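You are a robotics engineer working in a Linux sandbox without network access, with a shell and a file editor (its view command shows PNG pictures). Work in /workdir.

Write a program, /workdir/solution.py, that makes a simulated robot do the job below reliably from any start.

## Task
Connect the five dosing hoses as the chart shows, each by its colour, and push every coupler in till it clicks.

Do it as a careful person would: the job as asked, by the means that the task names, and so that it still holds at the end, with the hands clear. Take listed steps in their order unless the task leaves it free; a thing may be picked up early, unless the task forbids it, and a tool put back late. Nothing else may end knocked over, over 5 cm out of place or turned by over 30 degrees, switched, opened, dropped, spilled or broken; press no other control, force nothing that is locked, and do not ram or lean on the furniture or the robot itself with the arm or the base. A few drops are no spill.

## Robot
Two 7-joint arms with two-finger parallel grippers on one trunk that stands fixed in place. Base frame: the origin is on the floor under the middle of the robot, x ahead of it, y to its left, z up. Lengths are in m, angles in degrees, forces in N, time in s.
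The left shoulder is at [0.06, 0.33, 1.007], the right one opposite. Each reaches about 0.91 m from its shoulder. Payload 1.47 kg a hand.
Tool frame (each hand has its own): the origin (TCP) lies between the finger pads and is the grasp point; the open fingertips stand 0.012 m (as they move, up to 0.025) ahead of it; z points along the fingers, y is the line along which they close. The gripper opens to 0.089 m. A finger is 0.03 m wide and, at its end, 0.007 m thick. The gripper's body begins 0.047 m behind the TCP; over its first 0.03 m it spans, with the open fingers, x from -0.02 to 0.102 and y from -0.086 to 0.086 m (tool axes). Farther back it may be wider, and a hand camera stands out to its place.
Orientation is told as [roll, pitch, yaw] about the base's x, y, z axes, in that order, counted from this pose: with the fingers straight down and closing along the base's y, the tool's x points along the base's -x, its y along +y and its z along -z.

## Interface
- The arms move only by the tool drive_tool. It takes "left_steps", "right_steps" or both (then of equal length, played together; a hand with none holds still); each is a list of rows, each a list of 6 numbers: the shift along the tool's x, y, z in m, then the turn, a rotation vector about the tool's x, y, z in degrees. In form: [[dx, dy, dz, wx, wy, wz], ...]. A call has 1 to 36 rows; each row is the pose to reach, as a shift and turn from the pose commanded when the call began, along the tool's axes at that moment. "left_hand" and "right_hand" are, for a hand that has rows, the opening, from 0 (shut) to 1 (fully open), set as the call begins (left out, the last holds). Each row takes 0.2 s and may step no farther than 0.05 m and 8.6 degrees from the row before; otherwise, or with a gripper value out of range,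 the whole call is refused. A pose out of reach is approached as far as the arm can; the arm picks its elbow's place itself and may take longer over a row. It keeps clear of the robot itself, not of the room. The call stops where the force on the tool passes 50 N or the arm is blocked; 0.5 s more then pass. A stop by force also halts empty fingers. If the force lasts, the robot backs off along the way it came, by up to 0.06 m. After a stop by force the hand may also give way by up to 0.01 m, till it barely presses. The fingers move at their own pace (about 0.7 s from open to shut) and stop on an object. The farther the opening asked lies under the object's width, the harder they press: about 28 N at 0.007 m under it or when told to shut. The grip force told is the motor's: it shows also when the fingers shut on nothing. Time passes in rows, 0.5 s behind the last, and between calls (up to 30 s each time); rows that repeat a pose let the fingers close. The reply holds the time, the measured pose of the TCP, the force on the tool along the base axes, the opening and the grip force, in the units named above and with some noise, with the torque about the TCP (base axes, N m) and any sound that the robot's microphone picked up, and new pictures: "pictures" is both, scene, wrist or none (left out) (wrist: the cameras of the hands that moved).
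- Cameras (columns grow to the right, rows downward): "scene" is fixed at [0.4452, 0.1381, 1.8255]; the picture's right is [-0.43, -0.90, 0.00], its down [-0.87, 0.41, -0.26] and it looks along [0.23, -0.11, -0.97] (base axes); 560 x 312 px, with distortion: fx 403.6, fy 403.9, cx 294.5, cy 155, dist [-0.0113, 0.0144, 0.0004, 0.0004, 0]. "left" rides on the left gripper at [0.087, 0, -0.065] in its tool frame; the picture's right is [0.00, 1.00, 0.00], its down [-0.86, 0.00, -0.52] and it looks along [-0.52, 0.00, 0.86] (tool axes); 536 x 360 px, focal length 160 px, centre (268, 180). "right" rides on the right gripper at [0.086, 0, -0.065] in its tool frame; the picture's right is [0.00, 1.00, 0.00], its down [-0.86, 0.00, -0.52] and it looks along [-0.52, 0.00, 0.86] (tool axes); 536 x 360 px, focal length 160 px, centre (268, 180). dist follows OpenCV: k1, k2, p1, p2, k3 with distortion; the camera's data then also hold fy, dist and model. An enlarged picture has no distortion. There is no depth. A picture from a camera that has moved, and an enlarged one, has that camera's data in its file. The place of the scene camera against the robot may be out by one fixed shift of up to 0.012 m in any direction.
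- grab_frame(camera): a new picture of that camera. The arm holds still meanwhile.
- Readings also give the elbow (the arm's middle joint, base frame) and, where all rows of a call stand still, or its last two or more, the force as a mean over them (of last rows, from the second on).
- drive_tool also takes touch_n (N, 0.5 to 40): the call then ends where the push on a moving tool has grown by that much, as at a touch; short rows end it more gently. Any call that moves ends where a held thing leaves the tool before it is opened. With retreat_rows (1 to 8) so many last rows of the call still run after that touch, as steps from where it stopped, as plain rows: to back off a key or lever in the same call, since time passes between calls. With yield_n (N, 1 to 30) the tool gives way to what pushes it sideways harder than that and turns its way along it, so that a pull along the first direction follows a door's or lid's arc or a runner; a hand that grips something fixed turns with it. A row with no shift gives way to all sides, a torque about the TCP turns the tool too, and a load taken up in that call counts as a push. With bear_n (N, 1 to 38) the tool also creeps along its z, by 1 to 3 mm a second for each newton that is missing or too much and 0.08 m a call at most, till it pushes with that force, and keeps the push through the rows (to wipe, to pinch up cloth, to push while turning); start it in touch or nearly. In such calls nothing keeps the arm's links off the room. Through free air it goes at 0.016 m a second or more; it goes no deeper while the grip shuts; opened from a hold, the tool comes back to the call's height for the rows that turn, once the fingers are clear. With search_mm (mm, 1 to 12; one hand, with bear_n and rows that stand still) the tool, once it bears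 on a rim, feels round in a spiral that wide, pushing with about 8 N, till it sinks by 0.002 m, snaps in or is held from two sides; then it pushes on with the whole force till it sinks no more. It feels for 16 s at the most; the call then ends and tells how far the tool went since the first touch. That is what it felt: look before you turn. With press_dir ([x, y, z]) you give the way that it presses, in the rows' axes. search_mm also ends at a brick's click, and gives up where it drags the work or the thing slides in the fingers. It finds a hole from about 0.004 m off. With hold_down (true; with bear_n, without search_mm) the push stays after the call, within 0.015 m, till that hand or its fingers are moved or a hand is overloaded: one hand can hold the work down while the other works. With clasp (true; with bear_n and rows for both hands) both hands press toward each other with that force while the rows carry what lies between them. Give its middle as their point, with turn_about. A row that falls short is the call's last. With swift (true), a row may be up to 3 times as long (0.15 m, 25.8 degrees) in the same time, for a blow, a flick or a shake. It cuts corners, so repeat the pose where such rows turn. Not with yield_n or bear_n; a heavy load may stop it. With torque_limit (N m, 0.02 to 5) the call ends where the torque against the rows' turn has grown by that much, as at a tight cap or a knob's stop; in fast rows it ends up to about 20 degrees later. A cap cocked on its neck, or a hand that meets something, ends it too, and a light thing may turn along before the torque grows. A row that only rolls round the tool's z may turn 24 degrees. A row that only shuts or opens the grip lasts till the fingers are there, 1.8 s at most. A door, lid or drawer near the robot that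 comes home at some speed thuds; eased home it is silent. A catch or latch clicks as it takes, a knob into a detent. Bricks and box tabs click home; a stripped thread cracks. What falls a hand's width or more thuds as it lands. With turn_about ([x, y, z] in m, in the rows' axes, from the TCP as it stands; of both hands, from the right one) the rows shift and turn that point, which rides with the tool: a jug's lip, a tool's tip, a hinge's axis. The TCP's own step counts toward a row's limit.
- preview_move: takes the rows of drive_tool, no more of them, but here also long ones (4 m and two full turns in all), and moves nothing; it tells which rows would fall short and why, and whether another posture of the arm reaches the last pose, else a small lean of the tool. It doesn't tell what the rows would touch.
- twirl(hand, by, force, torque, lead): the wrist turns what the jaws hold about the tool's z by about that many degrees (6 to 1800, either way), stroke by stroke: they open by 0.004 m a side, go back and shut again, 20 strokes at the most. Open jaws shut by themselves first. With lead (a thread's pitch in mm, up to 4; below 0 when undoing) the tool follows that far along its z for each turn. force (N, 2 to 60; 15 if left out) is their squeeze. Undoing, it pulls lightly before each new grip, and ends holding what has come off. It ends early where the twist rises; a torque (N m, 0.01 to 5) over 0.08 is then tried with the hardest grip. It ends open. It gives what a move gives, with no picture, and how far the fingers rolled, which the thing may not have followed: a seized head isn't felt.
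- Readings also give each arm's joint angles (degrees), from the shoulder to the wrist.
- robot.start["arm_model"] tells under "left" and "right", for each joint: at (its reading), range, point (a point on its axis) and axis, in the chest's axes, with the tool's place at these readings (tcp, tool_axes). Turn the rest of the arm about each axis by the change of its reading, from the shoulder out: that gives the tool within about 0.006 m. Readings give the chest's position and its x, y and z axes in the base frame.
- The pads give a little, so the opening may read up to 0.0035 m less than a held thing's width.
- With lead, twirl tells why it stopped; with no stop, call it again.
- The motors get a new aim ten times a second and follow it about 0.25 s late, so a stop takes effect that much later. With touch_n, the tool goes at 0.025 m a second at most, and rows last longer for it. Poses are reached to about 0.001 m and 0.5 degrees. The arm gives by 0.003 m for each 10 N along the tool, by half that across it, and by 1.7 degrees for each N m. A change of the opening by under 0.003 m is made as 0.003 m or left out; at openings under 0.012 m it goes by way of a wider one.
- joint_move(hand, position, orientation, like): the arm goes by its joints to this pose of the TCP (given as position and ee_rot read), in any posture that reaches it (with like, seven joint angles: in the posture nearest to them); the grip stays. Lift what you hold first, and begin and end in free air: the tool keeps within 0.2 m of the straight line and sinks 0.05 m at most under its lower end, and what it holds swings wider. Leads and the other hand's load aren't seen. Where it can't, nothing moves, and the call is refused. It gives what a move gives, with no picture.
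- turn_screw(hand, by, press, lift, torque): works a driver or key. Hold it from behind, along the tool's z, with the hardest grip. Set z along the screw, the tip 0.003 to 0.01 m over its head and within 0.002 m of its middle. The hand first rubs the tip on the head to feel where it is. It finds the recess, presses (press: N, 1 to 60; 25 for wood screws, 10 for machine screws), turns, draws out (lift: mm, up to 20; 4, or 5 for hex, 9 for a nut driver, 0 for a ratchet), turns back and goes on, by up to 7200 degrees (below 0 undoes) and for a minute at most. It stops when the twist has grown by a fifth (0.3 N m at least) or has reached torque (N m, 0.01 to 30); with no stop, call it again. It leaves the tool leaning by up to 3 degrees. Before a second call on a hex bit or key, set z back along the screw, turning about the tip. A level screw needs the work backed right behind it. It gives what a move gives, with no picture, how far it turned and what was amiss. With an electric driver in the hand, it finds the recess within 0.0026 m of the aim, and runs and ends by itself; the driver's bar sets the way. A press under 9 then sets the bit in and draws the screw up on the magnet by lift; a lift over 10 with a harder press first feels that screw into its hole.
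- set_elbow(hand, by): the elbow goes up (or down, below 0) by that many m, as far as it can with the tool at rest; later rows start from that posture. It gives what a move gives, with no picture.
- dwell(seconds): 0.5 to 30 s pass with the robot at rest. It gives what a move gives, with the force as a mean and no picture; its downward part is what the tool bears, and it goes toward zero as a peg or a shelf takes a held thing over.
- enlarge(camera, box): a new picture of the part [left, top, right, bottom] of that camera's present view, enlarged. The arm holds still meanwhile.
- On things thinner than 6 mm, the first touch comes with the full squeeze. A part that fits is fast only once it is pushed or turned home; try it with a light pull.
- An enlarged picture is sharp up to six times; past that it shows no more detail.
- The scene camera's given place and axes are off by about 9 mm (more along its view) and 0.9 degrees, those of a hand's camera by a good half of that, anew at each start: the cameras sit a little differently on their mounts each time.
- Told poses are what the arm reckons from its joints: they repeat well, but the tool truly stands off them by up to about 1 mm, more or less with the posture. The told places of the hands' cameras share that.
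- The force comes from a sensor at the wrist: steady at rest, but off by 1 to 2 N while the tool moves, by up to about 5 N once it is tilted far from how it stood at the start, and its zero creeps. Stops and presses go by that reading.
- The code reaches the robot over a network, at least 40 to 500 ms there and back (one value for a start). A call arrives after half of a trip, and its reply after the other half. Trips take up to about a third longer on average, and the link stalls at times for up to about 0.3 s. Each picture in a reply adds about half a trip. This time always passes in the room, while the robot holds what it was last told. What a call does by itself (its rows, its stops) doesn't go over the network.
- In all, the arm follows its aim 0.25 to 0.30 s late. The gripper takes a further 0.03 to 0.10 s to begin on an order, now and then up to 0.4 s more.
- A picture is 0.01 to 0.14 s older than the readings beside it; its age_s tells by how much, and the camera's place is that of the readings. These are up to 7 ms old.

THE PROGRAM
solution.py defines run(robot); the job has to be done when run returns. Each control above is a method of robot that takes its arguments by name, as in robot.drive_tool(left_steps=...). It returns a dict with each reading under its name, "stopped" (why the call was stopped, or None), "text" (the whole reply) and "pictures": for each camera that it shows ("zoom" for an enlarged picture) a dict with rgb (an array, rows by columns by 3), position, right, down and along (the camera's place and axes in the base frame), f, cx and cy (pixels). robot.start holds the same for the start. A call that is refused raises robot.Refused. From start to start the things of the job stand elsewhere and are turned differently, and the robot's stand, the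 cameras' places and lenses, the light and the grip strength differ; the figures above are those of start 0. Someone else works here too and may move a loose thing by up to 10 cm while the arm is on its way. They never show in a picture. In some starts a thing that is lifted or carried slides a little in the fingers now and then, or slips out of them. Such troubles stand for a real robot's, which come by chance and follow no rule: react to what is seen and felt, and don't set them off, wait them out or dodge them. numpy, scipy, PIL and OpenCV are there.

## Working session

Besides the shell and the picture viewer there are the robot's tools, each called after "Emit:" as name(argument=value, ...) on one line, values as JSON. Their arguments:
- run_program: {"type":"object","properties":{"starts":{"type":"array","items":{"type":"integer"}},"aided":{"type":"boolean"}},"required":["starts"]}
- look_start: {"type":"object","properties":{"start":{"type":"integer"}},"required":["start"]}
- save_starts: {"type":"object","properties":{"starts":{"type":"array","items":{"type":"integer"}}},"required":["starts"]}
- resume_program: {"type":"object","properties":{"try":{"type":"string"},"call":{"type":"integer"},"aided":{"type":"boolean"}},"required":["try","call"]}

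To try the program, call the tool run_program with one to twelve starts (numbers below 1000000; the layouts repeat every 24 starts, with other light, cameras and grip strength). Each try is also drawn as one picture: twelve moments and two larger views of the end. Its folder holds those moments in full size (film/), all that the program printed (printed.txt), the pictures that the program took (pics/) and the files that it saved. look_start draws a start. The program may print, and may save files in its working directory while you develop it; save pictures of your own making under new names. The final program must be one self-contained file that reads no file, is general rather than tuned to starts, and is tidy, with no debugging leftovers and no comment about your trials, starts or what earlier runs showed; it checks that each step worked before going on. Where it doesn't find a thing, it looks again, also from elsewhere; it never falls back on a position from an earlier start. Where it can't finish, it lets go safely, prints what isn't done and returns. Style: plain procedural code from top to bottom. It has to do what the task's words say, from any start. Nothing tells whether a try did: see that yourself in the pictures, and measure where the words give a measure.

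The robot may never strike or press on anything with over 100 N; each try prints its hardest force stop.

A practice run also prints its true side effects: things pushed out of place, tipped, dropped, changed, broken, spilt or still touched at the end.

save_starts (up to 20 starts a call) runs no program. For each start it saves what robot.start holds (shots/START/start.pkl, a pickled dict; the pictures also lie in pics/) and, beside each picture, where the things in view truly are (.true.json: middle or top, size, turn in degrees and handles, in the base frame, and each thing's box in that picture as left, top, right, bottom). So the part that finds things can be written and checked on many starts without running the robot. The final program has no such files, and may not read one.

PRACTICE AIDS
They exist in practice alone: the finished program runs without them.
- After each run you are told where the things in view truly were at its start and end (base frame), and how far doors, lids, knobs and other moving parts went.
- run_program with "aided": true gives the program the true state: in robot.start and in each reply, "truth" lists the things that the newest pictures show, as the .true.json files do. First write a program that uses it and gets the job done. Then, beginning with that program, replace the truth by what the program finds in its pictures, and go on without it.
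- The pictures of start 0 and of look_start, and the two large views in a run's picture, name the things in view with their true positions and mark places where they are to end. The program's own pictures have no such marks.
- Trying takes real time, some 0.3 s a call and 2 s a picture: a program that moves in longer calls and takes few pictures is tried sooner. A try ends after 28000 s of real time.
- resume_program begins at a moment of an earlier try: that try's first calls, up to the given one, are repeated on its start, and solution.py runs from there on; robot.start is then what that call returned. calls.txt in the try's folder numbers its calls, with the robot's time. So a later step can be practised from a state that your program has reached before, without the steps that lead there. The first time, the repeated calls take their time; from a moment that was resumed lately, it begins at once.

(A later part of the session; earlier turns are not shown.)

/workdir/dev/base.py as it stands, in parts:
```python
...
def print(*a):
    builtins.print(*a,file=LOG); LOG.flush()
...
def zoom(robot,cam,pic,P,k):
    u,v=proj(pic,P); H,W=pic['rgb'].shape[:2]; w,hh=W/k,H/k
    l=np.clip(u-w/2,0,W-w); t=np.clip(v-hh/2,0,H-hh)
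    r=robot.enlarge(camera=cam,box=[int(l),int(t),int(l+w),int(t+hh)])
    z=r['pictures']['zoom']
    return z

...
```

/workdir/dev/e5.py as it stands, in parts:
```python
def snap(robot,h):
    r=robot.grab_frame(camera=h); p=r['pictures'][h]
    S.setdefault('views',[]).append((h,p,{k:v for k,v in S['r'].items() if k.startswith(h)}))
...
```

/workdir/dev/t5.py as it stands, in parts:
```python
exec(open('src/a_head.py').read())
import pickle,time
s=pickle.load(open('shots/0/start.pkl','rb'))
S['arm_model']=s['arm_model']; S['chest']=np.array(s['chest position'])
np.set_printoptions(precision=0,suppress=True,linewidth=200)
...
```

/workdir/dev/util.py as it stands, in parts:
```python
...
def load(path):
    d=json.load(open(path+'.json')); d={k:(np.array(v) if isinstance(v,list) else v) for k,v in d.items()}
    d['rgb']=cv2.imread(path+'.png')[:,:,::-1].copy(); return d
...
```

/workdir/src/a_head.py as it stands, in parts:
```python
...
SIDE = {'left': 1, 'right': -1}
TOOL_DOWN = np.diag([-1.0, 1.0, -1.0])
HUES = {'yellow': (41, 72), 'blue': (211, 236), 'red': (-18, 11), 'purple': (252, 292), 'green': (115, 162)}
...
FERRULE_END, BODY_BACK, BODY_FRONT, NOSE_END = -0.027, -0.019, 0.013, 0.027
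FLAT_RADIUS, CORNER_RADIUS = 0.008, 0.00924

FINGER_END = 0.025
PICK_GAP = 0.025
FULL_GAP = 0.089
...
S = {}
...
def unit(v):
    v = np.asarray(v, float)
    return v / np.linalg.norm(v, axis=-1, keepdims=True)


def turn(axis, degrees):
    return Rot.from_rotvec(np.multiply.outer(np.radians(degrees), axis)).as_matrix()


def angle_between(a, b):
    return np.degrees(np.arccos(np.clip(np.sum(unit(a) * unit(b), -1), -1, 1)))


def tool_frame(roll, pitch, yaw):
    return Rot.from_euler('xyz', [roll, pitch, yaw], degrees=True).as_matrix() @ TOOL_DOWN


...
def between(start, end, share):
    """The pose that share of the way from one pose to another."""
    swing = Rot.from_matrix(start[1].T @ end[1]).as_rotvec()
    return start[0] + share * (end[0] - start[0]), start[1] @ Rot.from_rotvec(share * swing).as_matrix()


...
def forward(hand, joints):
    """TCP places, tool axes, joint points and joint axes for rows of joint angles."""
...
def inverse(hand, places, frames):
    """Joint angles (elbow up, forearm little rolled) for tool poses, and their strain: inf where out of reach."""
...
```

```bash
cd /workdir && python3 - <<'E'
s=open('src/a_head.py').read()
s=s.replace('''FINGER_END = 0.025
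''','''# The fixed sockets from left to right (pump, injector block, water point), measured from the foot of the
# water point, and the solid parts of the dosing station as boxes in the same measure.
FIXED_SOCKETS = np.array([[-0.004, y, 0.0703] for y in (0.541, 0.469, 0.381, 0.309)]
                         + [[0.0, y, 0.0453] for y in (0.193, 0.140, 0.087)] + [[0.0, 0.0, 0.0703]])
TABLE = np.array([[-0.2, -0.07, -0.08], [0.45, 0.925, 0.0]])
FIXTURES = np.array([
    [[-0.040, 0.265, 0.0], [0.106, 0.585, 0.070]],    # pump
    [[0.035, 0.305, 0.0], [0.106, 0.545, 0.095]],     # its rotors
    [[-0.035, 0.060, 0.0], [0.025, 0.220, 0.045]],    # injector block
    [[0.025, 0.085, 0.0], [0.090, 0.195, 0.035]],     # its pipes
    [[-0.017, -0.012, 0.0], [0.017, 0.012, 0.070]],   # water point
    [[-0.012, -0.017, 0.0], [0.012, 0.017, 0.070]],
    [[0.130, -0.070, 0.0], [0.450, 0.600, 0.400]],    # room for the chart's stand
    [[-0.250, 0.930, -0.5], [0.450, 1.500, 0.190]],   # the machine beside the table
])
CAN_COLOURS = {'yellow': (41, 72), 'blue': (190, 214)}
CAN_HEIGHT = 0.156
CAN_BOXES = np.array([[[-0.034, -0.058, -0.156], [0.125, 0.058, -0.020]], [[-0.024, -0.024, -0.03], [0.024, 0.024, 0.0]],
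                      [[0.030, -0.025, -0.03], [0.125, 0.025, 0.012]]])
PLUGGED_BOX = np.array([[-0.009, -0.009, 0.0], [0.009, 0.009, 0.055]])

FINGER_END = 0.025
''')
open('src/a_head.py','w').write(s)
E
cat > src/b_move.py <<'E'


def note(reply):
    S['now'].update(reply)
    return reply


def tool_pose(hand):
    return np.array(S['now'][hand + '_position'], float), tool_frame(*S['now'][hand + '_ee_rot'])


def hand_spheres(gap):
    """Spheres (x, y, z, radius) in the tool frame along the edges of fingers, linkage, body and camera."""
    half = gap / 2
    finger = [[0.015, half, FINGER_END, 0], [0.015, half + 0.007, FINGER_END, 0], [0.015, half + 0.007, 0.016, 0],
              [0.015, half + 0.013, 0.014, 0], [0.015, half + 0.016, -0.022, 0.001],
              [0.019, 0.053 + 0.86 * min(half, 0.03), -0.045, 0.002], [0.022, 0.052, -0.065, 0.004],
              [0.04, 0.052, -0.15, 0.006]]
    edges = [np.multiply(finger, [x, y, 1, 1]) for x in (-1, 0, 1) for y in (-1, 1)]
    edges += [[[x, -0.052, -0.048, 0.003], [x, 0.052, -0.048, 0.003]] for x in (-0.022, 0.022)]
    edges += [[[-0.057, y, -0.086, 0.005], [-0.057, y, -0.122, 0.005]] for y in (-0.03, 0, 0.03)]
    edges += [[[0.04, 0, -0.1, 0.012], [0.094, 0, -0.083, 0.024]], [[0, 0, -0.16, 0.052], [0, 0, -0.27, 0.052]]]
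    spheres = []
    for edge in edges:
        for a, b in zip(np.array(edge[:-1]), np.array(edge[1:])):
            spheres += list(np.linspace(a, b, 2 + int(np.linalg.norm(b - a) / (0.012 + 3 * a[3]))))
    return np.unique(np.round(spheres, 5), axis=0)


def fixture_boxes():
    boxes = list(S['foot'] + FIXTURES)
    for socket in S['sockets'][:2]:
        boxes += list(socket + CAN_BOXES) if np.isfinite(socket).all() else []
    return boxes


def box_distance(points, boxes):
    """How far points lie from the nearest box; below zero inside one."""
    nearest = np.full(np.shape(points)[:-1], np.inf)
    for low, high in boxes:
        out = np.maximum(low - points, points - high)
        nearest = np.minimum(nearest, np.linalg.norm(np.maximum(out, 0), axis=-1) + np.minimum(out.max(-1), 0))
    return nearest


def clearance(points, radii):
    """For each row of spheres, the room to the table and the room to the things on it."""
    things = fixture_boxes() + [S['sockets'][i] + PLUGGED_BOX for i in S['plugged']]
    return ((box_distance(points, [S['foot'] + TABLE]) - radii).min(-1), (box_distance(points, things) - radii).min(-1))


def hand_clearance(places, frames, gap):
    spheres = hand_spheres(gap)
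    return clearance(np.reshape(places, (-1, 1, 3)) + spheres[:, :3] @ np.reshape(frames, (-1, 3, 3)).transpose(0, 2, 1),
                     spheres[:, 3])


def arm_clearance(hand, joints, gap):
    places, frames, points, axes = forward(hand, joints)
    forearm = points[:, 5, None] - axes[:, 4, None] * np.array([0, 0.06, 0.12, 0.2])[:, None]
    return np.min([*hand_clearance(places, frames, gap), *clearance(forearm, 0.055)], 0)


def glide(hand, place, frame=None, gap=None, stride=0.04, **options):
    """A straight move of the tool; returns the reply."""
    start, axes = tool_pose(hand)
    swing = np.zeros(3) if frame is None else Rot.from_matrix(axes.T @ frame).as_rotvec(degrees=True)
    step = np.r_[axes.T @ (place - start), swing]
    count = int(min(35, 1 + max(np.linalg.norm(step[:3]) / stride, np.linalg.norm(swing) / 7)))
    rows = [(step * (i + 1) / count).tolist() for i in range(count)]
    if gap is not None:
        options[hand + '_hand'] = gap / FULL_GAP
    options[hand + '_steps'] = rows if 'touch_n' in options else rows + rows[-1:]
    reply = note(S['robot'].drive_tool(**options))
    if reply['stopped'] and 'touch_n' not in options:
        raise RuntimeError('the %s hand met something: %s' % (hand, reply['stopped']))
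    return reply


def set_gap(hand, gap):
    note(S['robot'].drive_tool(**{hand + '_steps': [[0.0] * 6] * 2, hand + '_hand': gap / FULL_GAP}))
    return S['now'][hand + '_finger_gap']


def travel(hand, place, frame, stray=0.12, splits=3):
    """A move by the joints, in as many hops as it takes to stay clear of things and near the straight line."""
    start, gap = tool_pose(hand), S['now'][hand + '_finger_gap']
    (goal,), (strain,) = inverse(hand, place, frame)
    if not np.isfinite(strain):
        raise RuntimeError('the %s arm does not reach %s' % (hand, np.round(place, 2)))
    path = np.linspace(S['now'][hand + '_joint angles'], goal, 15)
    places = forward(hand, path)[0]
    line = np.linspace(places[0], places[-1], 60)
    near = np.linalg.norm(places[:, None] - line, axis=2).min(1).max() < stray
    level = places[:, 2].min() > min(places[0, 2], places[-1, 2]) - min(0.03, stray / 3)
    room = arm_clearance(hand, path, gap) if 'foot' in S else np.ones(1)
    clear = room.min() > min(0.025, room[0] - 0.003, room[-1] - 0.003)
    if splits and not (near and level and clear):
        middle, turned = between(start, (place, frame), 0.5)
        for _ in range(10):
            if 'foot' not in S or np.min(hand_clearance(middle, turned, gap)) > min(0.04, max(room[0], room[-1])):
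                break
            middle = middle + [-0.008, 0, 0.01]
        if np.isfinite(inverse(hand, middle, turned)[1][0]):
            travel(hand, middle, turned, stray, splits - 1)
            return travel(hand, place, frame, stray, splits - 1)
    if room.min() < min(0.002, room[0] - 0.003):
        raise RuntimeError('no clear way for the %s arm' % hand)
    angles = Rot.from_matrix(frame @ TOOL_DOWN).as_euler('xyz', degrees=True)
    reply = note(S['robot'].joint_move(hand=hand, position=[float(v) for v in place], orientation=angles.tolist(),
                                       like=goal.tolist()))
    if reply['stopped']:
        raise RuntimeError('the %s arm met something: %s' % (hand, reply['stopped']))


def park(hand):
    place = np.array([0.36, SIDE[hand] * 0.52, 1.06])
    if np.linalg.norm(tool_pose(hand)[0] - place) > 0.02:
        travel(hand, place, tool_frame(0, 15, 180 + SIDE[hand] * 30))


def use(hand):
    """Gets the other arm out of this one's way."""
    park('left' if hand == 'right' else 'right')
E
cat > src/c_see.py <<'E'


# ---------------------------------------------------------------- pictures

def project(picture, points):
    offset = np.asarray(points, float) - picture['position']
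    depth = np.maximum(offset @ picture['along'], 1e-3)
    return np.stack([picture['cx'] - 0.5 + picture['f'] * (offset @ picture['right']) / depth,
                     picture['cy'] - 0.5 + picture['f'] * (offset @ picture['down']) / depth], -1)


def rays(picture, pixels):
    """Directions through pixels, each one metre deep along the view."""
    slopes = (np.asarray(pixels, float) + 0.5 - [picture['cx'], picture['cy']]) / picture['f']
    return picture['along'] + slopes[..., :1] * picture['right'] + slopes[..., 1:] * picture['down']


def on_level(picture, pixels, height):
    ray = rays(picture, pixels)
    return picture['position'] + ray * (height - picture['position'][2]) / np.minimum(ray[..., 2:], -1e-3)


def sample(image, pixels):
    """Values of an image at pixels, zero outside of it."""
    return ndimage.map_coordinates(image, [pixels[..., 1], pixels[..., 0]], order=1, output=np.float32)


def in_view(picture, point, margin=5):
    size = np.array(picture['rgb'].shape[1::-1])
    return bool(np.all(np.abs(project(picture, point) - size / 2) < size / 2 - margin))


def remounted(picture, offset):
    """The picture with its camera shifted and turned on its mount."""
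    axes = np.column_stack([picture['right'], picture['down'], picture['along']])
    right, down, along = (axes @ Rot.from_rotvec(offset[3:]).as_matrix()).T
    return dict(picture, position=picture['position'] + axes @ offset[:3], right=right, down=down, along=along)


def colour_cast(rgb):
    pixels = rgb[::4, ::4].reshape(-1, 3).astype(np.float32) + 1
    greys = pixels[(pixels.max(1) > 110) & (pixels.max(1) < 246) & (pixels.min(1) > 0.75 * pixels.max(1))]
    return np.median(greys / greys.mean(1, keepdims=True), 0) if len(greys) > 100 else np.ones(3, np.float32)


def wide_picture(hand):
    picture = dict(S['robot'].grab_frame(camera=hand)['pictures'][hand], hand=hand)
    S['cast'][hand] = picture['cast'] = colour_cast(picture['rgb'])
    S['lens'][hand] = picture, tool_pose(hand)
    return remounted(picture, S['mount'][hand])


def close_picture(hand, point, zoom):
    """An enlarged picture around a point in the room."""
    last, (old_place, old_frame) = S['lens'][hand]
    place, frame = tool_pose(hand)
    column, row = project(remounted(last, S['mount'][hand]), old_place + old_frame @ frame.T @ (point - place))
    height, width = last['rgb'].shape[:2]
    left = int(np.clip(column - width / zoom / 2, 0, width - width / zoom))
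    top = int(np.clip(row - height / zoom / 2, 0, height - height / zoom))
    reply = S['robot'].enlarge(camera=hand, box=[left, top, left + int(width / zoom), top + int(height / zoom)])
    return remounted(dict(reply['pictures']['zoom'], hand=hand, cast=S['cast'][hand]), S['mount'][hand])


def colour_mask(picture, hues):
    if 'hsv' not in picture:
        balanced = cv2.GaussianBlur(picture['rgb'] / (255 * picture['cast']), (0, 0), 0.6).astype(np.float32)
        picture['hsv'] = cv2.cvtColor(balanced, cv2.COLOR_RGB2HSV)
    hue, saturation, value = np.moveaxis(picture['hsv'], 2, 0)
    return ((hue - hues[0]) % 360 < hues[1] - hues[0]) & (saturation > 0.29) & (saturation * value > 0.05)


def patch(picture, point, size=200, grain=0.0005):
    """The picture redrawn as if its camera looked straight at a point, with a fixed size of pixel there."""
    along = unit(point - picture['position'])
    right = unit(np.cross(picture['down'], along))
    view = dict(position=picture['position'], along=along, right=right, down=np.cross(along, right), cx=size / 2,
                cy=size / 2, f=np.linalg.norm(point - picture['position']) / grain, grain=grain, cast=picture['cast'])
    pixels = project(picture, view['position'] + rays(view, np.moveaxis(np.mgrid[:size, :size][::-1], 0, 2)))
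    return dict(view, rgb=cv2.remap(picture['rgb'], pixels.astype(np.float32), None, cv2.INTER_CUBIC))


# ---------------------------------------------------------------- sockets

def socket_pixels(picture, height, low, high):
    """Pixels and scores of small dark or glinting discs on a level, between two corners on it."""
    xs, ys = np.meshgrid(np.arange(low[0], high[0], 0.001), np.arange(low[1], high[1], 0.001), indexing='ij')
    pixels = project(picture, np.stack([xs, ys, np.full_like(xs, height)], -1)).astype(np.float32)
    grey = cv2.remap(picture['rgb'], pixels, None, cv2.INTER_CUBIC).max(2).astype(np.float32)
    core, soft = cv2.GaussianBlur(grey, (0, 0), 1.4), cv2.GaussianBlur(grey, (0, 0), 0.8)
    ring = np.stack([np.roll(soft, np.round(7 * np.array([np.cos(t), np.sin(t)])).astype(int), (0, 1))
                     for t in np.arange(12) * np.pi / 6])
    darkest, usual, brightest = ring.min(0), np.median(ring, 0), ring.max(0)
    score = (np.maximum(darkest - core, core - brightest) - 0.3 * (brightest - darkest)) / (np.maximum(usual, core) + 25)
    peaks = (score == ndimage.maximum_filter(score, 9)) & (score > 0.12)
    di, dj = np.mgrid[-6:7, -6:7]
    found = []
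    for i, j in np.argwhere(peaks[8:-8, 8:-8]) + 8:
        share = (grey[i - 6:i + 7, j - 6:j + 7] - usual[i, j]) / (core[i, j] - usual[i, j])
        weight = np.clip(share - 0.35, 0, 0.5) * (di ** 2 + dj ** 2 <= 36) + 1e-9
        shift = 0.001 * np.array([(weight * di).sum(), (weight * dj).sum()]) / weight.sum()
        spot = np.array([xs[i, j] + shift[0], ys[i, j] + shift[1], height])
        if angle_between(picture['position'] - spot, Z) < 60:
            found.append([*project(picture, spot), score[i, j]])
    return np.reshape(found, (-1, 3))


def locate_station(pictures):
    """Finds the row of fixed sockets in uncorrected pictures, and with it how the hand cameras sit on their mounts."""
    spots = [socket_pixels(picture, 0.8, (0.6, -0.7), (0.9, 0.45))[:, :2] for picture in pictures]
    best = (0, None)
    for height in np.arange(0.70, 0.785, 0.01):
        feet = np.vstack([on_level(picture, pixels, height + socket[2]) - socket
                          for picture, pixels in zip(pictures, spots) for socket in FIXED_SOCKETS])
        votes = [np.exp(-np.sum((feet - foot) ** 2, 1) / 0.009 ** 2).sum() for foot in feet]
        if votes and max(votes) > best[0]:
            best = max(votes), feet[np.argmax(votes)]
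    if best[1] is None:
        return False

    def unpack(values):
        mounts = {'left': values[4:10], 'right': values[10:16]}
        views = [remounted(picture, mounts[picture['hand']]) for picture in pictures]
        return values[:3] + FIXED_SOCKETS @ turn(Z, np.degrees(values[3])).T, mounts, views

    def misses(values):
        sockets, _, views = unpack(values)
        seen = [(project(views[k], sockets[i]) - pixel) / 0.3 for k, i, pixel in sights]
        return np.r_[np.ravel(seen), values[3] / 0.02, values[4:] / np.tile(np.repeat([0.005, 0.006], 3), 2)]

    values = np.r_[best[1], np.zeros(13)]
    for tolerance in (0.018, 0.006, 0.0025):
        sockets, mounts, views = unpack(values)
        sights = []
        for k, i in np.ndindex(len(views), len(sockets)):
            gaps = np.linalg.norm(on_level(views[k], spots[k], sockets[i, 2]) - sockets[i], axis=1)
            if len(gaps) and gaps.min() < tolerance:
                sights.append((k, i, spots[k][gaps.argmin()]))
        values = least_squares(misses, values, loss='soft_l1', x_scale=0.001, max_nfev=40).x
    seen_by = np.bincount([k for k, _, _ in sights], minlength=len(pictures))
    good_views = [picture['hand'] for picture, count in zip(pictures, seen_by) if count >= 2]
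    if len({i for _, i, _ in sights}) < 7 or min(good_views.count(hand) for hand in SIDE) < 3:
        return False
    S['foot'] = values[:3]
    S['sockets'][2:], S['mount'], _ = unpack(values)
    return True


def can_socket(picture, colour):
    """The socket in the white cap of the can of this colour, or None."""
    height, foot = S['foot'][2] + CAN_HEIGHT, S['foot']
    paint = colour_mask(picture, CAN_COLOURS[colour]).astype(np.float32)
    white = (picture['hsv'][..., 1] < 0.22).astype(np.float32) * (picture['hsv'][..., 2] > 0.35)
    circle = turn(Z, np.arange(0, 360, 15.0)) @ X
    best = (0.0, None)
    for *pixel, score in socket_pixels(picture, height, foot[:2] + [-0.2, 0.45], foot[:2] + [0.25, 1.0]):
        spot = on_level(picture, pixel, height)
        cap = sample(white, project(picture, spot + 0.012 * circle)).mean()
        can = sample(paint, project(picture, spot + 0.04 * circle - 0.022 * Z)).mean()
        if cap > 0.55 and can > 0.2 and score > best[0]:
            best = score, spot
    return best[1]


# ---------------------------------------------------------------- the chart

def read_chart(picture):
    """For each colour its two sockets, counted from the left: the chart's lines as they leave the row of terminals."""
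    labels = sum((k + 1) * colour_mask(picture, hues).astype(np.uint8) for k, hues in enumerate(HUES.values()))
    height, width = labels.shape
    votes = {}
    for slope in np.arange(-0.3, 0.3, 0.012):
        sheared = cv2.warpAffine(labels, np.array([[1, 0, 0], [-slope, 1, slope * width / 2]]), (width, height),
                                 flags=cv2.INTER_NEAREST)
        for row in sheared[np.all([(sheared == k + 1).any(1) for k in range(len(HUES))], 0)]:
            edges = np.flatnonzero(np.diff(row, prepend=0, append=0))
            strokes = [(row[a], (a + b) / 2) for a, b in zip(edges[:-1], edges[1:]) if row[a] and 2 <= b - a <= 12]
            for k in range(len(strokes) - 9):
                colours, columns = zip(*strokes[k:k + 10])
                gaps = np.diff(columns)
                if all(colours.count(c) == 2 for c in colours) and gaps.max() < 2 * gaps.min():
                    votes[colours] = votes.get(colours, 0) + 1
    order = max(votes, key=votes.get, default=None)
    if order is None or votes[order] < max(4, 0.8 * sum(votes.values())):
        return None
    return {colour: [i for i, c in enumerate(order) if c == k + 1] for k, colour in enumerate(HUES)}


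# ---------------------------------------------------------------- couplers

def ring(radius, along, count=6):
    angles = np.arange(count) * 2 * np.pi / count
    return np.column_stack([radius * np.cos(angles), radius * np.sin(angles), np.full(count, along)])


BODY = np.vstack([ring(CORNER_RADIUS, BODY_BACK), ring(CORNER_RADIUS, BODY_FRONT)])
FERRULE = np.vstack([ring(0.005, BODY_BACK, 8), ring(0.005, FERRULE_END, 8)])
NOSE = np.vstack([ring(0.004, BODY_FRONT, 8), ring(0.004, NOSE_END, 8)])
HOSE_STUB = np.vstack([ring(0.003, FERRULE_END, 8), ring(0.003, FERRULE_END - 0.016, 8)])


def axes_along(axis):
    """A coupler's axes, the last toward its nose, as it would lie on a flat."""
    across = unit(np.cross(Z + 1e-6 * X, axis))
    return np.column_stack([across, np.cross(axis, across), axis])


def coupler_patch(picture, centre, colour):
    view = patch(picture, centre)
    mask = cv2.morphologyEx(colour_mask(view, HUES[colour]).astype(np.uint8), cv2.MORPH_CLOSE, np.ones((3, 3)))
    inside, outside = (cv2.distanceTransform(m, cv2.DIST_L2, 5) for m in (mask, 1 - mask))
    depth = np.clip(inside - outside + 0.5 - mask, -30, 30) * view['grain']
    return dict(view, mask=mask > 0, depth=cv2.GaussianBlur(depth, (0, 0), 1))


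def silhouette(view, centre, axes, parts):
    """An image of convex parts of a coupler, painted in the given order with the given values."""
    image = np.zeros(view['mask'].shape, np.uint8)
    for corners, value in parts:
        outline = cv2.convexHull(np.round(8 * project(view, centre + corners @ axes.T)).astype(np.int32))
        cv2.fillConvexPoly(image, outline, value, shift=3)
    return image


def likeness(view, centre, axes):
    """How well a coupler so placed explains the colour in and just around its outline, from 0 to 1."""
    parts = [(NOSE, 0), (BODY, 1), (FERRULE, 0), (HOSE_STUB, 1)]
    drawn = silhouette(view, centre, axes, parts if axes[:, 2] @ view['along'] > 0 else parts[::-1])
    around = cv2.dilate(drawn, np.ones((15, 15), np.uint8)) > 0
    return (view['mask'] & (drawn > 0)).sum() / max(1, ((view['mask'] & around) | (drawn > 0)).sum())


def outline_points(view, centre, axes):
    """Points of the hexagon, in its own axes, that lie on its free outline."""
    hull = BODY[cv2.convexHull(project(view, centre + BODY @ axes.T).astype(np.float32), returnPoints=False)[:, 0]]
    points = np.vstack([np.linspace(a, b, 2 + int(np.linalg.norm(b - a) / 0.004))[:-1]
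                        for a, b in zip(hull, np.roll(hull, -1, 0))])
    behind = axes[:, 2] @ view['along'] > 0
    cover = silhouette(view, centre, axes, [(FERRULE, 1), (HOSE_STUB, 1)] if behind else [(NOSE, 1), (HOSE_STUB, 1)])
    return points[sample(cv2.dilate(cover, np.ones((3, 3), np.uint8)), project(view, centre + points @ axes.T)) < 0.5]


def fit_outline(views, centre, axes, trust_axes, shifts, turns):
    """Moves a coupler till its outline lies on the colour's edge; shifts and turns tell how far it may well be off."""
    def moved(values):
        return centre + trust_axes @ values[:3], Rot.from_rotvec(trust_axes @ values[3:]).as_matrix() @ axes

    def misses(values):
        place, turned = moved(values)
        edges = [sample(view['depth'], project(view, place + points @ turned.T)) for view, points in zip(views, outlines)]
        edges = np.concatenate(edges) / 0.0006
        return np.r_[np.sign(edges) * np.sqrt(np.log1p(edges ** 2)), values / spread]

    def slopes(values):
        return np.column_stack([(misses(values + step) - misses(values - step)) / (2 * step.sum())
                                for step in np.diag([1e-4] * 3 + [6e-3] * 3)])

    spread, values = np.r_[shifts, np.radians(turns)], np.zeros(6)
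    for _ in range(3):
        outlines = [outline_points(view, *moved(values)) for view in views]
        values = least_squares(misses, values, slopes, x_scale=[0.001] * 3 + [0.06] * 3, max_nfev=8).x
    place, turned = moved(values)
    return dict(centre=place, axes=turned, axis=turned[:, 2], match=np.mean([likeness(v, place, turned) for v in views]))


def measure_coupler(pictures, colour, centre):
    """The pose of a coupler of this colour near a point, from pictures taken at different places."""
    views = [coupler_patch(picture, centre, colour) for picture in pictures]
    steps = np.arange(150) + 0.5
    heights = 1 - 2 * steps / len(steps)
    ways = np.column_stack([np.sqrt(1 - heights ** 2) * np.array([np.cos(2.4 * steps), np.sin(2.4 * steps)])[i]
                            for i in range(2)] + [heights])
    scores = np.array([sum(likeness(view, centre + 0.003 * way, axes_along(way)) for view in views) for way in ways])
    first = ways[scores.argmax()]
    second = ways[np.where(angle_between(ways, first) > 50, scores, 0).argmax()]
    fits = [fit_outline(views, centre + 0.003 * way, axes_along(way), np.eye(3), [0.01] * 3, [40] * 3)
            for way in (first, second)]
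    best = max(fits, key=lambda fit: fit['match'])
    rolled = fit_outline(views, best['centre'], turn(best['axis'], 30) @ best['axes'], np.eye(3), [0.01] * 3, [40] * 3)
    return max(best, rolled, key=lambda fit: fit['match'])


def thick_spots(picture, colour):
    """Pixels where this colour is thicker than a hose and thinner than a can, with half the thickness in pixels."""
    mask = cv2.resize(colour_mask(picture, HUES[colour]).astype(np.uint8), None, fx=2, fy=2)
    thickness = cv2.distanceTransform(cv2.morphologyEx(mask, cv2.MORPH_CLOSE, np.ones((3, 3))), cv2.DIST_L2, 5) / 2
    expected = FLAT_RADIUS * picture['f'] / (picture['position'][2] - S['foot'][2])
    smooth = cv2.GaussianBlur(thickness ** 2, (0, 0), 1.6 * expected)
    peaks = (smooth == cv2.dilate(smooth, np.ones((int(4 * expected),) * 2))) & (smooth > 0)
    peaks = np.argwhere(peaks & (thickness > 0.3 * expected) & (thickness < 3 * expected))
    return (peaks[:, ::-1] - 0.5) / 2, thickness[peaks[:, 0], peaks[:, 1]]


def could_be_loose(point):
    low, high = S['foot'] + TABLE
    return (np.all(point > low - [0.08, 0.06, 0.05]) and np.all(point < high + [-0.2, 0.02, 0.22])
            and box_distance(point, fixture_boxes()[:-6] if False else fixture_boxes()) > 0.002
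            and all(np.linalg.norm(point - S['sockets'][i] - 0.016 * Z) > 0.014 for i in S['plugged']))


def loose_couplers(pictures, colour):
    """The couplers of this colour that pictures from at least two places show lying or standing loose."""
    spots = [(k, ray, half / picture['f']) for k, picture in enumerate(pictures)
             for pixels, halves in [thick_spots(picture, colour)] for ray, half in zip(rays(picture, pixels), halves)]
    crossings = []
    for n, (k, ray, half) in enumerate(spots):
        for j, other, other_half in spots[:n]:
            if j != k and 12 < angle_between(ray, other) < 110:
                depths = np.linalg.lstsq(np.column_stack([ray, -other]), pictures[j]['position'] - pictures[k]['position'],
                                         rcond=None)[0]
                a, b = pictures[k]['position'] + depths[0] * ray, pictures[j]['position'] + depths[1] * other
                radii = depths * [half, other_half]
                if np.linalg.norm(a - b) < 0.007 and 0.0048 < radii.min() and radii.max() < 0.014:
                    crossings += [((a + b) / 2, {k, j})] if could_be_loose((a + b) / 2) else []
    found = []
    while crossings:
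        points = np.array([point for point, _ in crossings])
        close = np.linalg.norm(points[:, None] - points, axis=2) < 0.01
        group = close[close.sum(1).argmax()]
        centre = np.median(points[group], 0)
        seen_in = set().union(*(ks for (_, ks), member in zip(crossings, group) if member))
        crossings = [crossing for crossing in crossings if np.linalg.norm(crossing[0] - centre) > 0.02]
        nearest = sorted((pictures[k] for k in seen_in), key=lambda p: np.linalg.norm(p['position'] - centre))
        fit = measure_coupler(nearest[:3], colour, centre)
        if fit['match'] > 0.6 and could_be_loose(fit['centre']):
            found.append(fit)
    return sorted(found, key=lambda fit: -fit['match'])
E
sed -i 's/fixture_boxes()\[:-6\] if False else fixture_boxes()/fixture_boxes()/' src/c_see.py
cat > dev/lib.py <<'E'
for _f in ('a_head','b_move','c_see','d_task'):
    import os
    if os.path.exists(f'/workdir/src/{_f}.py'): exec(compile(open(f'/workdir/src/{_f}.py').read(),f'/workdir/src/{_f}.py','exec'))
import pickle,time,json,glob,sys
np.set_printoptions(precision=4,suppress=True,linewidth=200)
def truth0(st):
    T={}
    for f in glob.glob(f'/workdir/shots/{st%24}/pics/*.true.json'):
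        for t in json.load(open(f))['things']: T[(t['name'],tuple(t.get('centre',[])))]=t
    return list(T.values())
def loadpic(path,cast=None):
    d=json.load(open(path+'.json')); d={k:(np.array(v) if isinstance(v,list) else v) for k,v in d.items()}
    d['rgb']=cv2.imread(path+'.png')[:,:,::-1].copy(); d['cast']=colour_cast(d['rgb']) if cast is None else cast; return d
def draw(view,fit,s=2):
    im=cv2.resize(view['rgb'][:,:,::-1],None,fx=s,fy=s,interpolation=cv2.INTER_CUBIC)
    cs,_=cv2.findContours(cv2.resize(view['mask'].astype(np.uint8),None,fx=s,fy=s,interpolation=0),cv2.RETR_LIST,cv2.CHAIN_APPROX_NONE)
    cv2.drawContours(im,cs,-1,(255,255,255),1)
    for part,c in ((BODY,(255,0,255)),(FERRULE,(255,255,0)),(NOSE,(0,160,255))):
        p=((project(view,fit['centre']+part@fit['axes'].T)+0.5)*s-0.5)
        cv2.polylines(im,[cv2.convexHull(np.round(p*8).astype(np.int32))],True,c,1,shift=3)
    cv2.putText(im,'%.2f'%likeness(view,fit['centre'],fit['axes']),(3,14),0,0.5,(0,255,255))
    return im
def grid(ims,cols,out):
    ims=list(ims)
    while len(ims)%cols: ims.append(np.zeros_like(ims[0]))
    cv2.imwrite(out,np.vstack([np.hstack(ims[i:i+cols]) for i in range(0,len(ims),cols)]))
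E
cat > dev/t6.py <<'E'
exec(open('dev/lib.py').read())
for st in map(int,sys.argv[1:]):
    V=pickle.load(open(f'runs/008_start{st}/views.pkl','rb'))
    P=[dict(p,hand=h,cast=colour_cast(p['rgb'])) for h,p,r in V]
    S.clear(); S.update(sockets=np.full((10,3),np.nan),plugged={})
    t=time.time(); ok=locate_station(P); print(st,ok,S.get('foot'),S['sockets'][2],S['mount'],round(time.time()-t,1))
    P=[remounted(p,S['mount'][p['hand']]) for p in P]
    for i,c in enumerate(CAN_COLOURS):
        f=[can_socket(p,c) for p in P[5:]]; print(c,f); f=[a for a in f if a is not None]
        if f: S['sockets'][i]=np.median(f,0)
    for z in glob.glob(f'runs/008_start{st}/pics/*zoom.png'):
        t=time.time(); print(read_chart(loadpic(z[:-4])),round(time.time()-t,1))
    T=truth0(st); ims=[]
    for c in HUES:
        t=time.time(); F=loose_couplers(P,c)
        for f in F:
            tr=min([np.array(x['centre']) for x in T if x['name']==c+' coupler'],key=lambda x:np.linalg.norm(x-f['centre']))
            print('  ',c,f['centre'],((f['centre']-tr)*1000).round(1),f['axis'].round(2),round(f['match'],2))
            ims+=[draw(coupler_patch(p,f['centre'],c),f,1) for p in sorted(P,key=lambda p:np.linalg.norm(p['position']-f['centre']))[:3]]
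        print('  t',round(time.time()-t,1))
    grid(ims,9,'v/m.png')
E
python3 dev/t6.py 0
```

```text
0 True [ 0.7299 -0.4144  0.7396] [0.7266 0.1266 0.8099] {'left': array([ 0.0057,  0.0064,  0.0072,  0.004 , -0.0031,  0.0028]), 'right': array([-0.0056,  0.0031, -0.0006,  0.0019, -0.0018,  0.0037])} 1.2
yellow [None, array([0.7512, 0.0723, 0.8956]), array([0.7584, 0.4042, 0.8956]), None, None]
blue [array([0.7286, 0.258 , 0.8956]), None, array([0.7175, 0.1775, 0.8956]), array([0.7282, 0.2575, 0.8956]), array([0.7282, 0.2578, 0.8956])]
{'yellow': [0, 2], 'blue': [1, 4], 'red': [3, 6], 'purple': [5, 7], 'green': [8, 9]} 0.1
None 0.0
   yellow [ 0.6614 -0.0321  0.7521] [-0.6 -1.1  4.1] [-0.04 -0.9   0.44] 0.71
   yellow [0.6293 0.4355 0.7523] [2.3 2.5 4.3] [0.01 0.7  0.71] 0.7
   yellow [ 0.6609 -0.0267  0.7542] [-1.1  4.3  6.2] [-0.22 -0.18  0.96] 0.7
   yellow [0.6286 0.4532 0.6816] [  1.6  20.2 -66.4] [-0.01  0.88  0.48] 0.68
   yellow [0.7406 0.4474 0.8662] [113.6  14.4 118.2] [0.2  0.45 0.87] 0.64
  t 4.2
   blue [ 0.6088 -0.2015  0.7465] [-0.2  0.5 -1.5] [ 0.02 -1.   -0.06] 0.85
   blue [0.6024 0.3247 0.7479] [ 1.4  0.7 -0.1] [-0.01  1.   -0.  ] 0.82
   blue [0.5873 0.3296 0.6888] [-13.7   5.6 -59.2] [0.06 0.97 0.22] 0.62
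  t 1.9
   red [ 0.5958 -0.4046  0.7488] [-0.2  6.4  0.8] [-0.05  0.99  0.1 ] 0.76
   red [0.5775 0.0129 0.7378] [ -0.5  -2.1 -10.2] [0.02 0.8  0.6 ] 0.61
  t 1.1
   purple [0.5647 0.0923 0.7425] [-0.3  0.3 -5.5] [-0.03 -1.    0.01] 0.76
   purple [0.5799 0.4347 0.7494] [ 1.9 -3.3  1.4] [ 0.03 -0.92  0.39] 0.72
  t 0.8
   green [ 0.6409 -0.405   0.7508] [-0.1  6.   2.8] [0.05 0.92 0.39] 0.7
   green [ 0.6626 -0.1156  0.7484] [0.6 0.4 0.4] [-0.13  0.5   0.85] 0.7
  t 0.5
```

View /workdir/v/m.png

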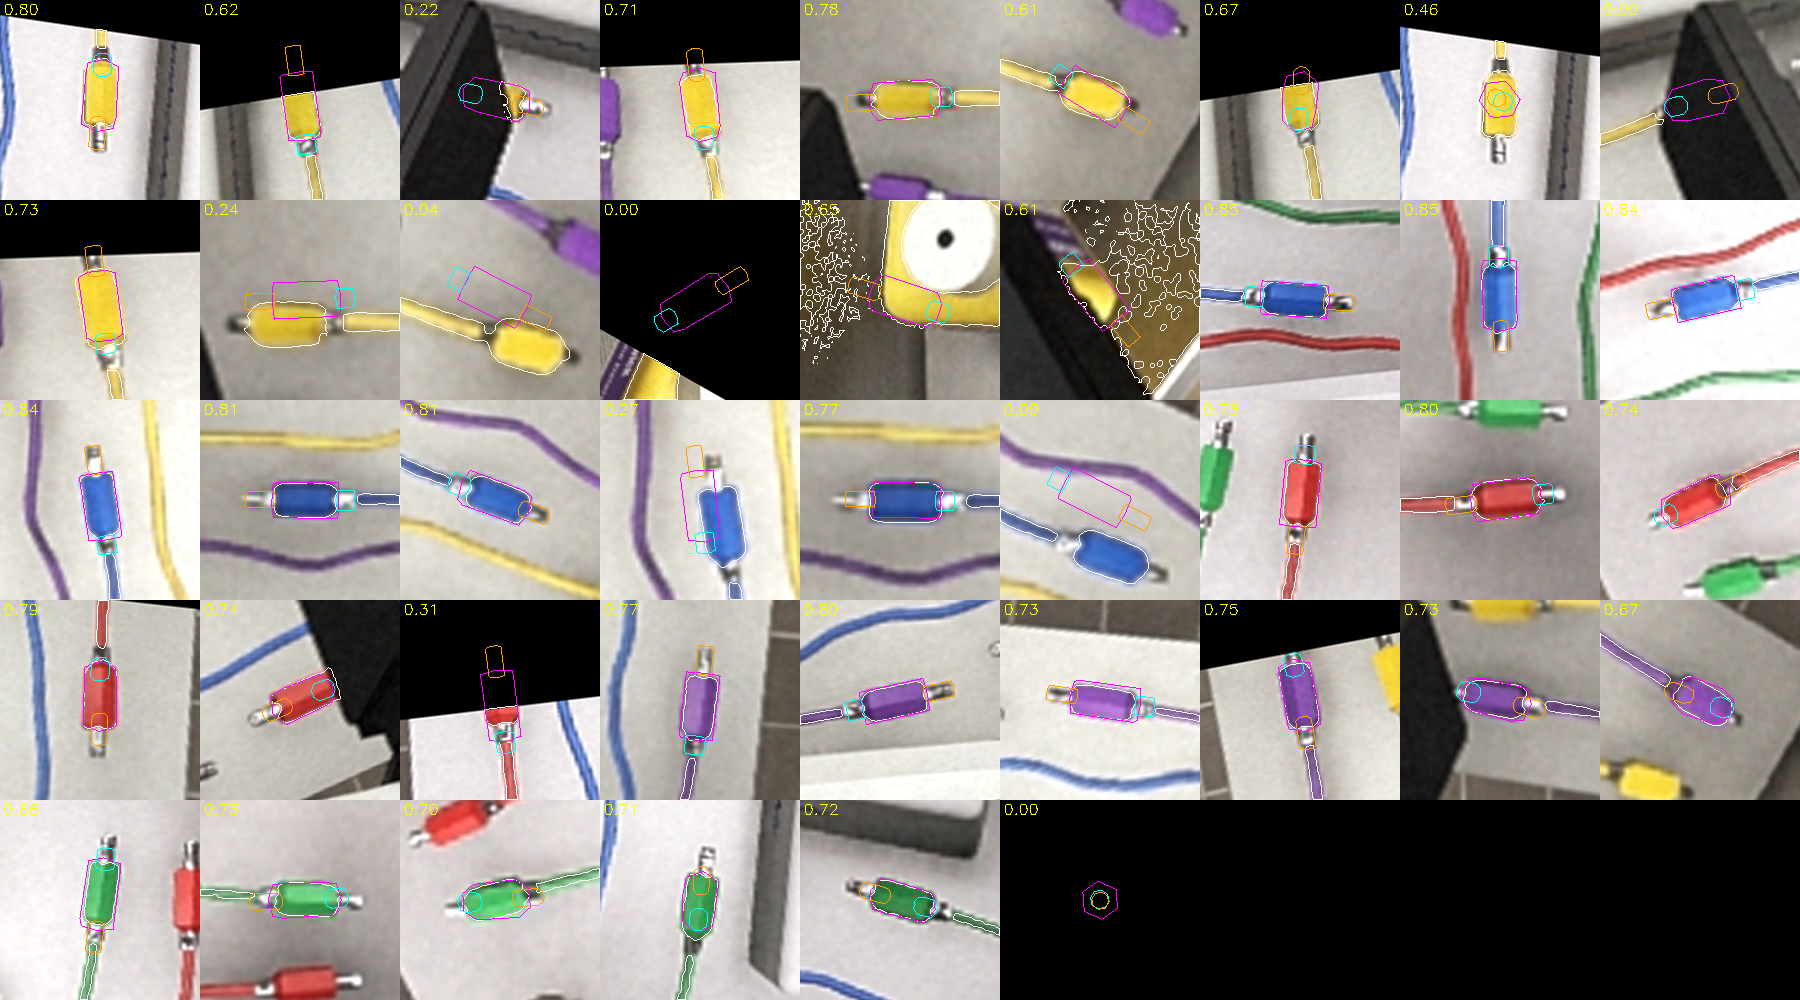

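```bash
cd /workdir && python3 - <<'E'
s=open('src/c_see.py').read()
s=s.replace("""min(good_views.count(hand) for hand in SIDE) < 3:""","""min(good_views.count(picture['hand']) for picture in pictures) < 3:""")
s=s.replace("""        cap = sample(white, project(picture, spot + 0.012 * circle)).mean()
        can = sample(paint, project(picture, spot + 0.04 * circle - 0.022 * Z)).mean()
        if cap > 0.55 and can > 0.2 and score > best[0]:""","""        cap = sample(white, project(picture, spot + 0.015 * circle)).mean()
        can = sample(paint, project(picture, spot + 0.036 * circle - 0.022 * Z)).mean()
        if cap > 0.8 and can > 0.4 and score > best[0]:""")
a=s.index('def loose_couplers')
s=s[:a]+'''def coupler_spots(pictures, colour):
    """Places where pictures from at least two sides show a loose lump of this colour, the best seen first."""
    spots = [(k, ray, half / picture['f']) for k, picture in enumerate(pictures)
             for pixels, halves in [thick_spots(picture, colour)] for ray, half in zip(rays(picture, pixels), halves)]
    crossings = []
    for n, (k, ray, half) in enumerate(spots):
        for j, other, other_half in spots[:n]:
            if j != k and 12 < angle_between(ray, other) < 110:
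                eye, other_eye = pictures[k]['position'], pictures[j]['position']
                depths = np.linalg.lstsq(np.column_stack([ray, -other]), other_eye - eye, rcond=None)[0]
                a, b, radii = eye + depths[0] * ray, other_eye + depths[1] * other, depths * [half, other_half]
                if np.linalg.norm(a - b) < 0.007 and 0.0048 < radii.min() and radii.max() < 0.014:
                    crossings.append((a + b) / 2)
    crossings = np.reshape([point for point in crossings if could_be_loose(point)], (-1, 3))
    found = []
    while len(crossings):
        close = np.linalg.norm(crossings[:, None] - crossings, axis=2) < 0.01
        found.append(np.median(crossings[close[close.sum(1).argmax()]], 0))
        crossings = crossings[np.linalg.norm(crossings - found[-1], axis=1) > 0.02]
    return found
'''
open('src/c_see.py','w').write(s)
E
cat > src/d_task.py <<'E'


# ---------------------------------------------------------------- looking round

def survey_station():
    """Each hand looks at the sockets from several sides, till the row is found and its camera is checked against it."""
    pictures = []
    for hand in ('right', 'left'):
        use(hand)
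        side = SIDE[hand]
        middle = S['foot'][1] + 0.57 if hand == 'left' else -0.2
        for shift in (0.0, 0.1, -0.1, None):
            if shift is None:
                raise RuntimeError('the sockets of the dosing station were not found')
            for x, y, z, pitch, yaw in ((0.62, -0.03, 1.01, 0, 90), (0.56, 0.0, 0.99, 50, 180),
                                        (0.66, 0.05, 1.03, 20, 180), (0.62, 0.06, 1.02, 0, 262)):
                travel(hand, np.array([x, middle + side * (y + shift), z]), tool_frame(0, pitch, side * yaw))
                pictures.append(wide_picture(hand, corrected=False))
            if locate_station(pictures):
                break
        if hand == 'right':
            survey_chart()
    return [remounted(picture, S['mount'][picture['hand']]) for picture in pictures]


def survey_chart():
    for y, back, zoom in ((0.25, 0.13, 1.6), (0.35, 0.15, 1.6), (0.12, 0.15, 1.6), (0.25, 0.2, 1.2)):
        travel('right', S['foot'] + [-back, y, 0.24], tool_frame(0, 62, 180))
        S['chart'] = read_chart(close_picture('right', S['foot'] + [0.22, y, 0.19], zoom))
        if S['chart']:
            return
    raise RuntimeError('the chart could not be read')


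def survey_cans():
    """Finds the sockets of both cans, each in two pictures that agree; returns the pictures."""
    use('left')
    pictures, seen = [], {colour: [] for colour in CAN_COLOURS}
    for x, y in ((-0.10, 0.74), (-0.17, 0.72), (-0.12, 0.62), (-0.12, 0.84), (-0.05, 0.70), (-0.21, 0.80)):
        travel('left', S['foot'] + [x, y, 0.30], tool_frame(0, 25, 180))
        pictures.append(wide_picture('left'))
        for i, colour in enumerate(CAN_COLOURS):
            spot = can_socket(pictures[-1], colour) if colour in seen else None
            if spot is not None and any(np.linalg.norm(spot - other) < 0.004 for other in seen[colour]):
                S['sockets'][i] = (spot + min(seen.pop(colour), key=lambda other: np.linalg.norm(spot - other))) / 2
            elif spot is not None:
                seen[colour].append(spot)
        if not seen:
            break
    return pictures


def look_at(hand, point):
    """Wide and enlarged pictures of a place, from in front and from above."""
    wide, close = [], []
    height = max(point[2], S['foot'][2]) + (0.05 if point[0] > S['foot'][0] - 0.04 else 0.0)
    for back, up, pitch in ((0.21, 0.11, 42), (0.06, 0.18, 24)):
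        place = np.array([min(point[0], S['foot'][0] + 0.05) - back, point[1], height + up])
        while np.min(hand_clearance(place, tool_frame(0, pitch, 180), PICK_GAP)) < 0.035:
            place += 0.01 * Z
        heading = np.degrees(np.arctan2(point[1] - 0.33 * SIDE[hand], point[0])) / 2
        travel(hand, place, tool_frame(0, pitch, 180 + heading))
        wide.append(wide_picture(hand))
        close.append(close_picture(hand, point, 3))
    return wide, close


def begin(robot):
    S.clear()
    S.update(robot=robot, now=dict(robot.start), arm_model=robot.start['arm_model'], plugged={}, cast={}, lens={},
             chest=np.array(robot.start['chest position']), sockets=np.full((10, 3), np.nan),
             mount={hand: np.zeros(6) for hand in SIDE})
E
python3 - <<'E'
s=open('/workdir/src/c_see.py').read()
s=s.replace('''def wide_picture(hand):''','''def wide_picture(hand, corrected=True):''').replace('''    return remounted(picture, S['mount'][hand])


def close''','''    return remounted(picture, S['mount'][hand]) if corrected else picture


def close''')
open('/workdir/src/c_see.py','w').write(s)
E
cat > dev/hook.py <<'E'


# ======== development hooks
import pickle, time, traceback, builtins
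np.set_printoptions(precision=4, suppress=True, linewidth=220)
LOG = open('log.txt', 'w')
DATA = []
def log(*a):
    builtins.print('%6.1f' % S.get('now', {}).get('clock', 0), *a, file=LOG); LOG.flush()
def slim(p):
    return {k: v for k, v in p.items() if k != 'hsv'}
class Spy:
    def __init__(s, r): s.r = r; s.start = r.start; s.Refused = r.Refused; s.n = 0
    def __getattr__(s, name):
        def call(**kw):
            s.n += 1
            try: r = getattr(s.r, name)(**kw)
            except s.r.Refused as e:
                log('#%d' % s.n, name, 'REFUSED', e); raise
            if r.get('truth'): S['truth'] = r['truth']
            if name in ('grab_frame', 'enlarge'): log('#%d' % s.n, name, kw.get('box', '')); return r
            h = kw.get('hand') or ('left' if 'left_steps' in kw else 'right')
            opt = {k: (round(v, 2) if isinstance(v, float) else v) for k, v in kw.items() if k in ('touch_n', 'bear_n', 'search_mm', 'left_hand', 'right_hand')}
            ex = [l[:90] for l in r['text'].split('\n') if l.startswith('heard') or 'first touch' in l]
            dq = '' if 'like' not in kw else 'dq %d' % np.abs(np.array(kw['like']) - r[h + '_joint angles']).max()
            log('#%d' % s.n, name[:5], h[0], opt or '', r[h + '_position'], np.round(r[h + '_joint angles']).astype(int), dq, 'F', r[h + '_ft_force'], 'gap', r[h + '_finger_gap'], (r['stopped'] or '')[:100], ex or '')
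            return r
        return call
def true_couplers(colour):
    T = S.get('truth') or []
    ends = [np.array(c) for t in T if t['name'] == colour + ' dosing hose' for c in t.get('corners', [])]
    out = []
    for t in T:
        if t['name'] == colour + ' coupler':
            c = np.array(t['centre']); e = [x for x in ends if abs(np.linalg.norm(x - c) - 0.023) < 0.002]
            out.append(dict(centre=c, tilt=t.get('tilt'), axis=unit(c - e[0]) if e else None))
    return out
def keep(kind, **kw):
    DATA.append(dict(kind=kind, truth=S.get('truth'), state={k: S.get(k) for k in ('foot', 'mount')} | dict(sockets=S['sockets'].copy(), plugged=dict(S['plugged'])), **kw))
def dump():
    def pack(v):
        if isinstance(v, dict):
            return {k: (cv2.imencode('.png', x)[1] if k == 'rgb' else pack(x)) for k, x in v.items() if k not in ('hsv', 'truth_')}
        if isinstance(v, (list, tuple)): return [pack(x) for x in v]
        return v
    pickle.dump(pack(DATA), open('data.pkl', 'wb'))
E
cat > dev/x1.py <<'E'
def run(robot):
    begin(Spy(robot))
    try:
        P = survey_station(); log('foot', S['foot'], S['mount'], S['chart'])
        P += survey_cans(); log('cans', S['sockets'][:2])
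        keep('survey', pictures=P)
        print(S['foot'], S['sockets'][:2, :2].ravel(), S['chart'])
        for c, hand, k in (('purple', 'left', 1), ('green', 'right', -1)):
            sp = [p for p in coupler_spots(P, c) if abs(p[2] - S['foot'][2] - 0.008) < 0.007][:2]
            log(c, sp)
            p = max(sp, key=lambda p: k * p[1])
            use(hand); set_gap(hand, PICK_GAP)
            wide, close = look_at(hand, p)
            travel(hand, p + [-0.05, 0, 0.09], tool_frame(0, 20, 180))
            close.append(close_picture(hand, p, 6))
            keep('look', colour=c, wide=wide, close=close, guess=p)
    except Exception:
        log(traceback.format_exc()); print(traceback.format_exc()[-300:])
    dump()
E
cat > dev/mk.sh <<'E'
#!/bin/bash
cd /workdir; cat src/a_head.py src/b_move.py src/c_see.py src/d_task.py "$@" > solution.py; python3 -c "import ast;ast.parse(open('solution.py').read())"
E
chmod +x dev/mk.sh; dev/mk.sh dev/hook.py dev/x1.py
```

```text
(no output)
```

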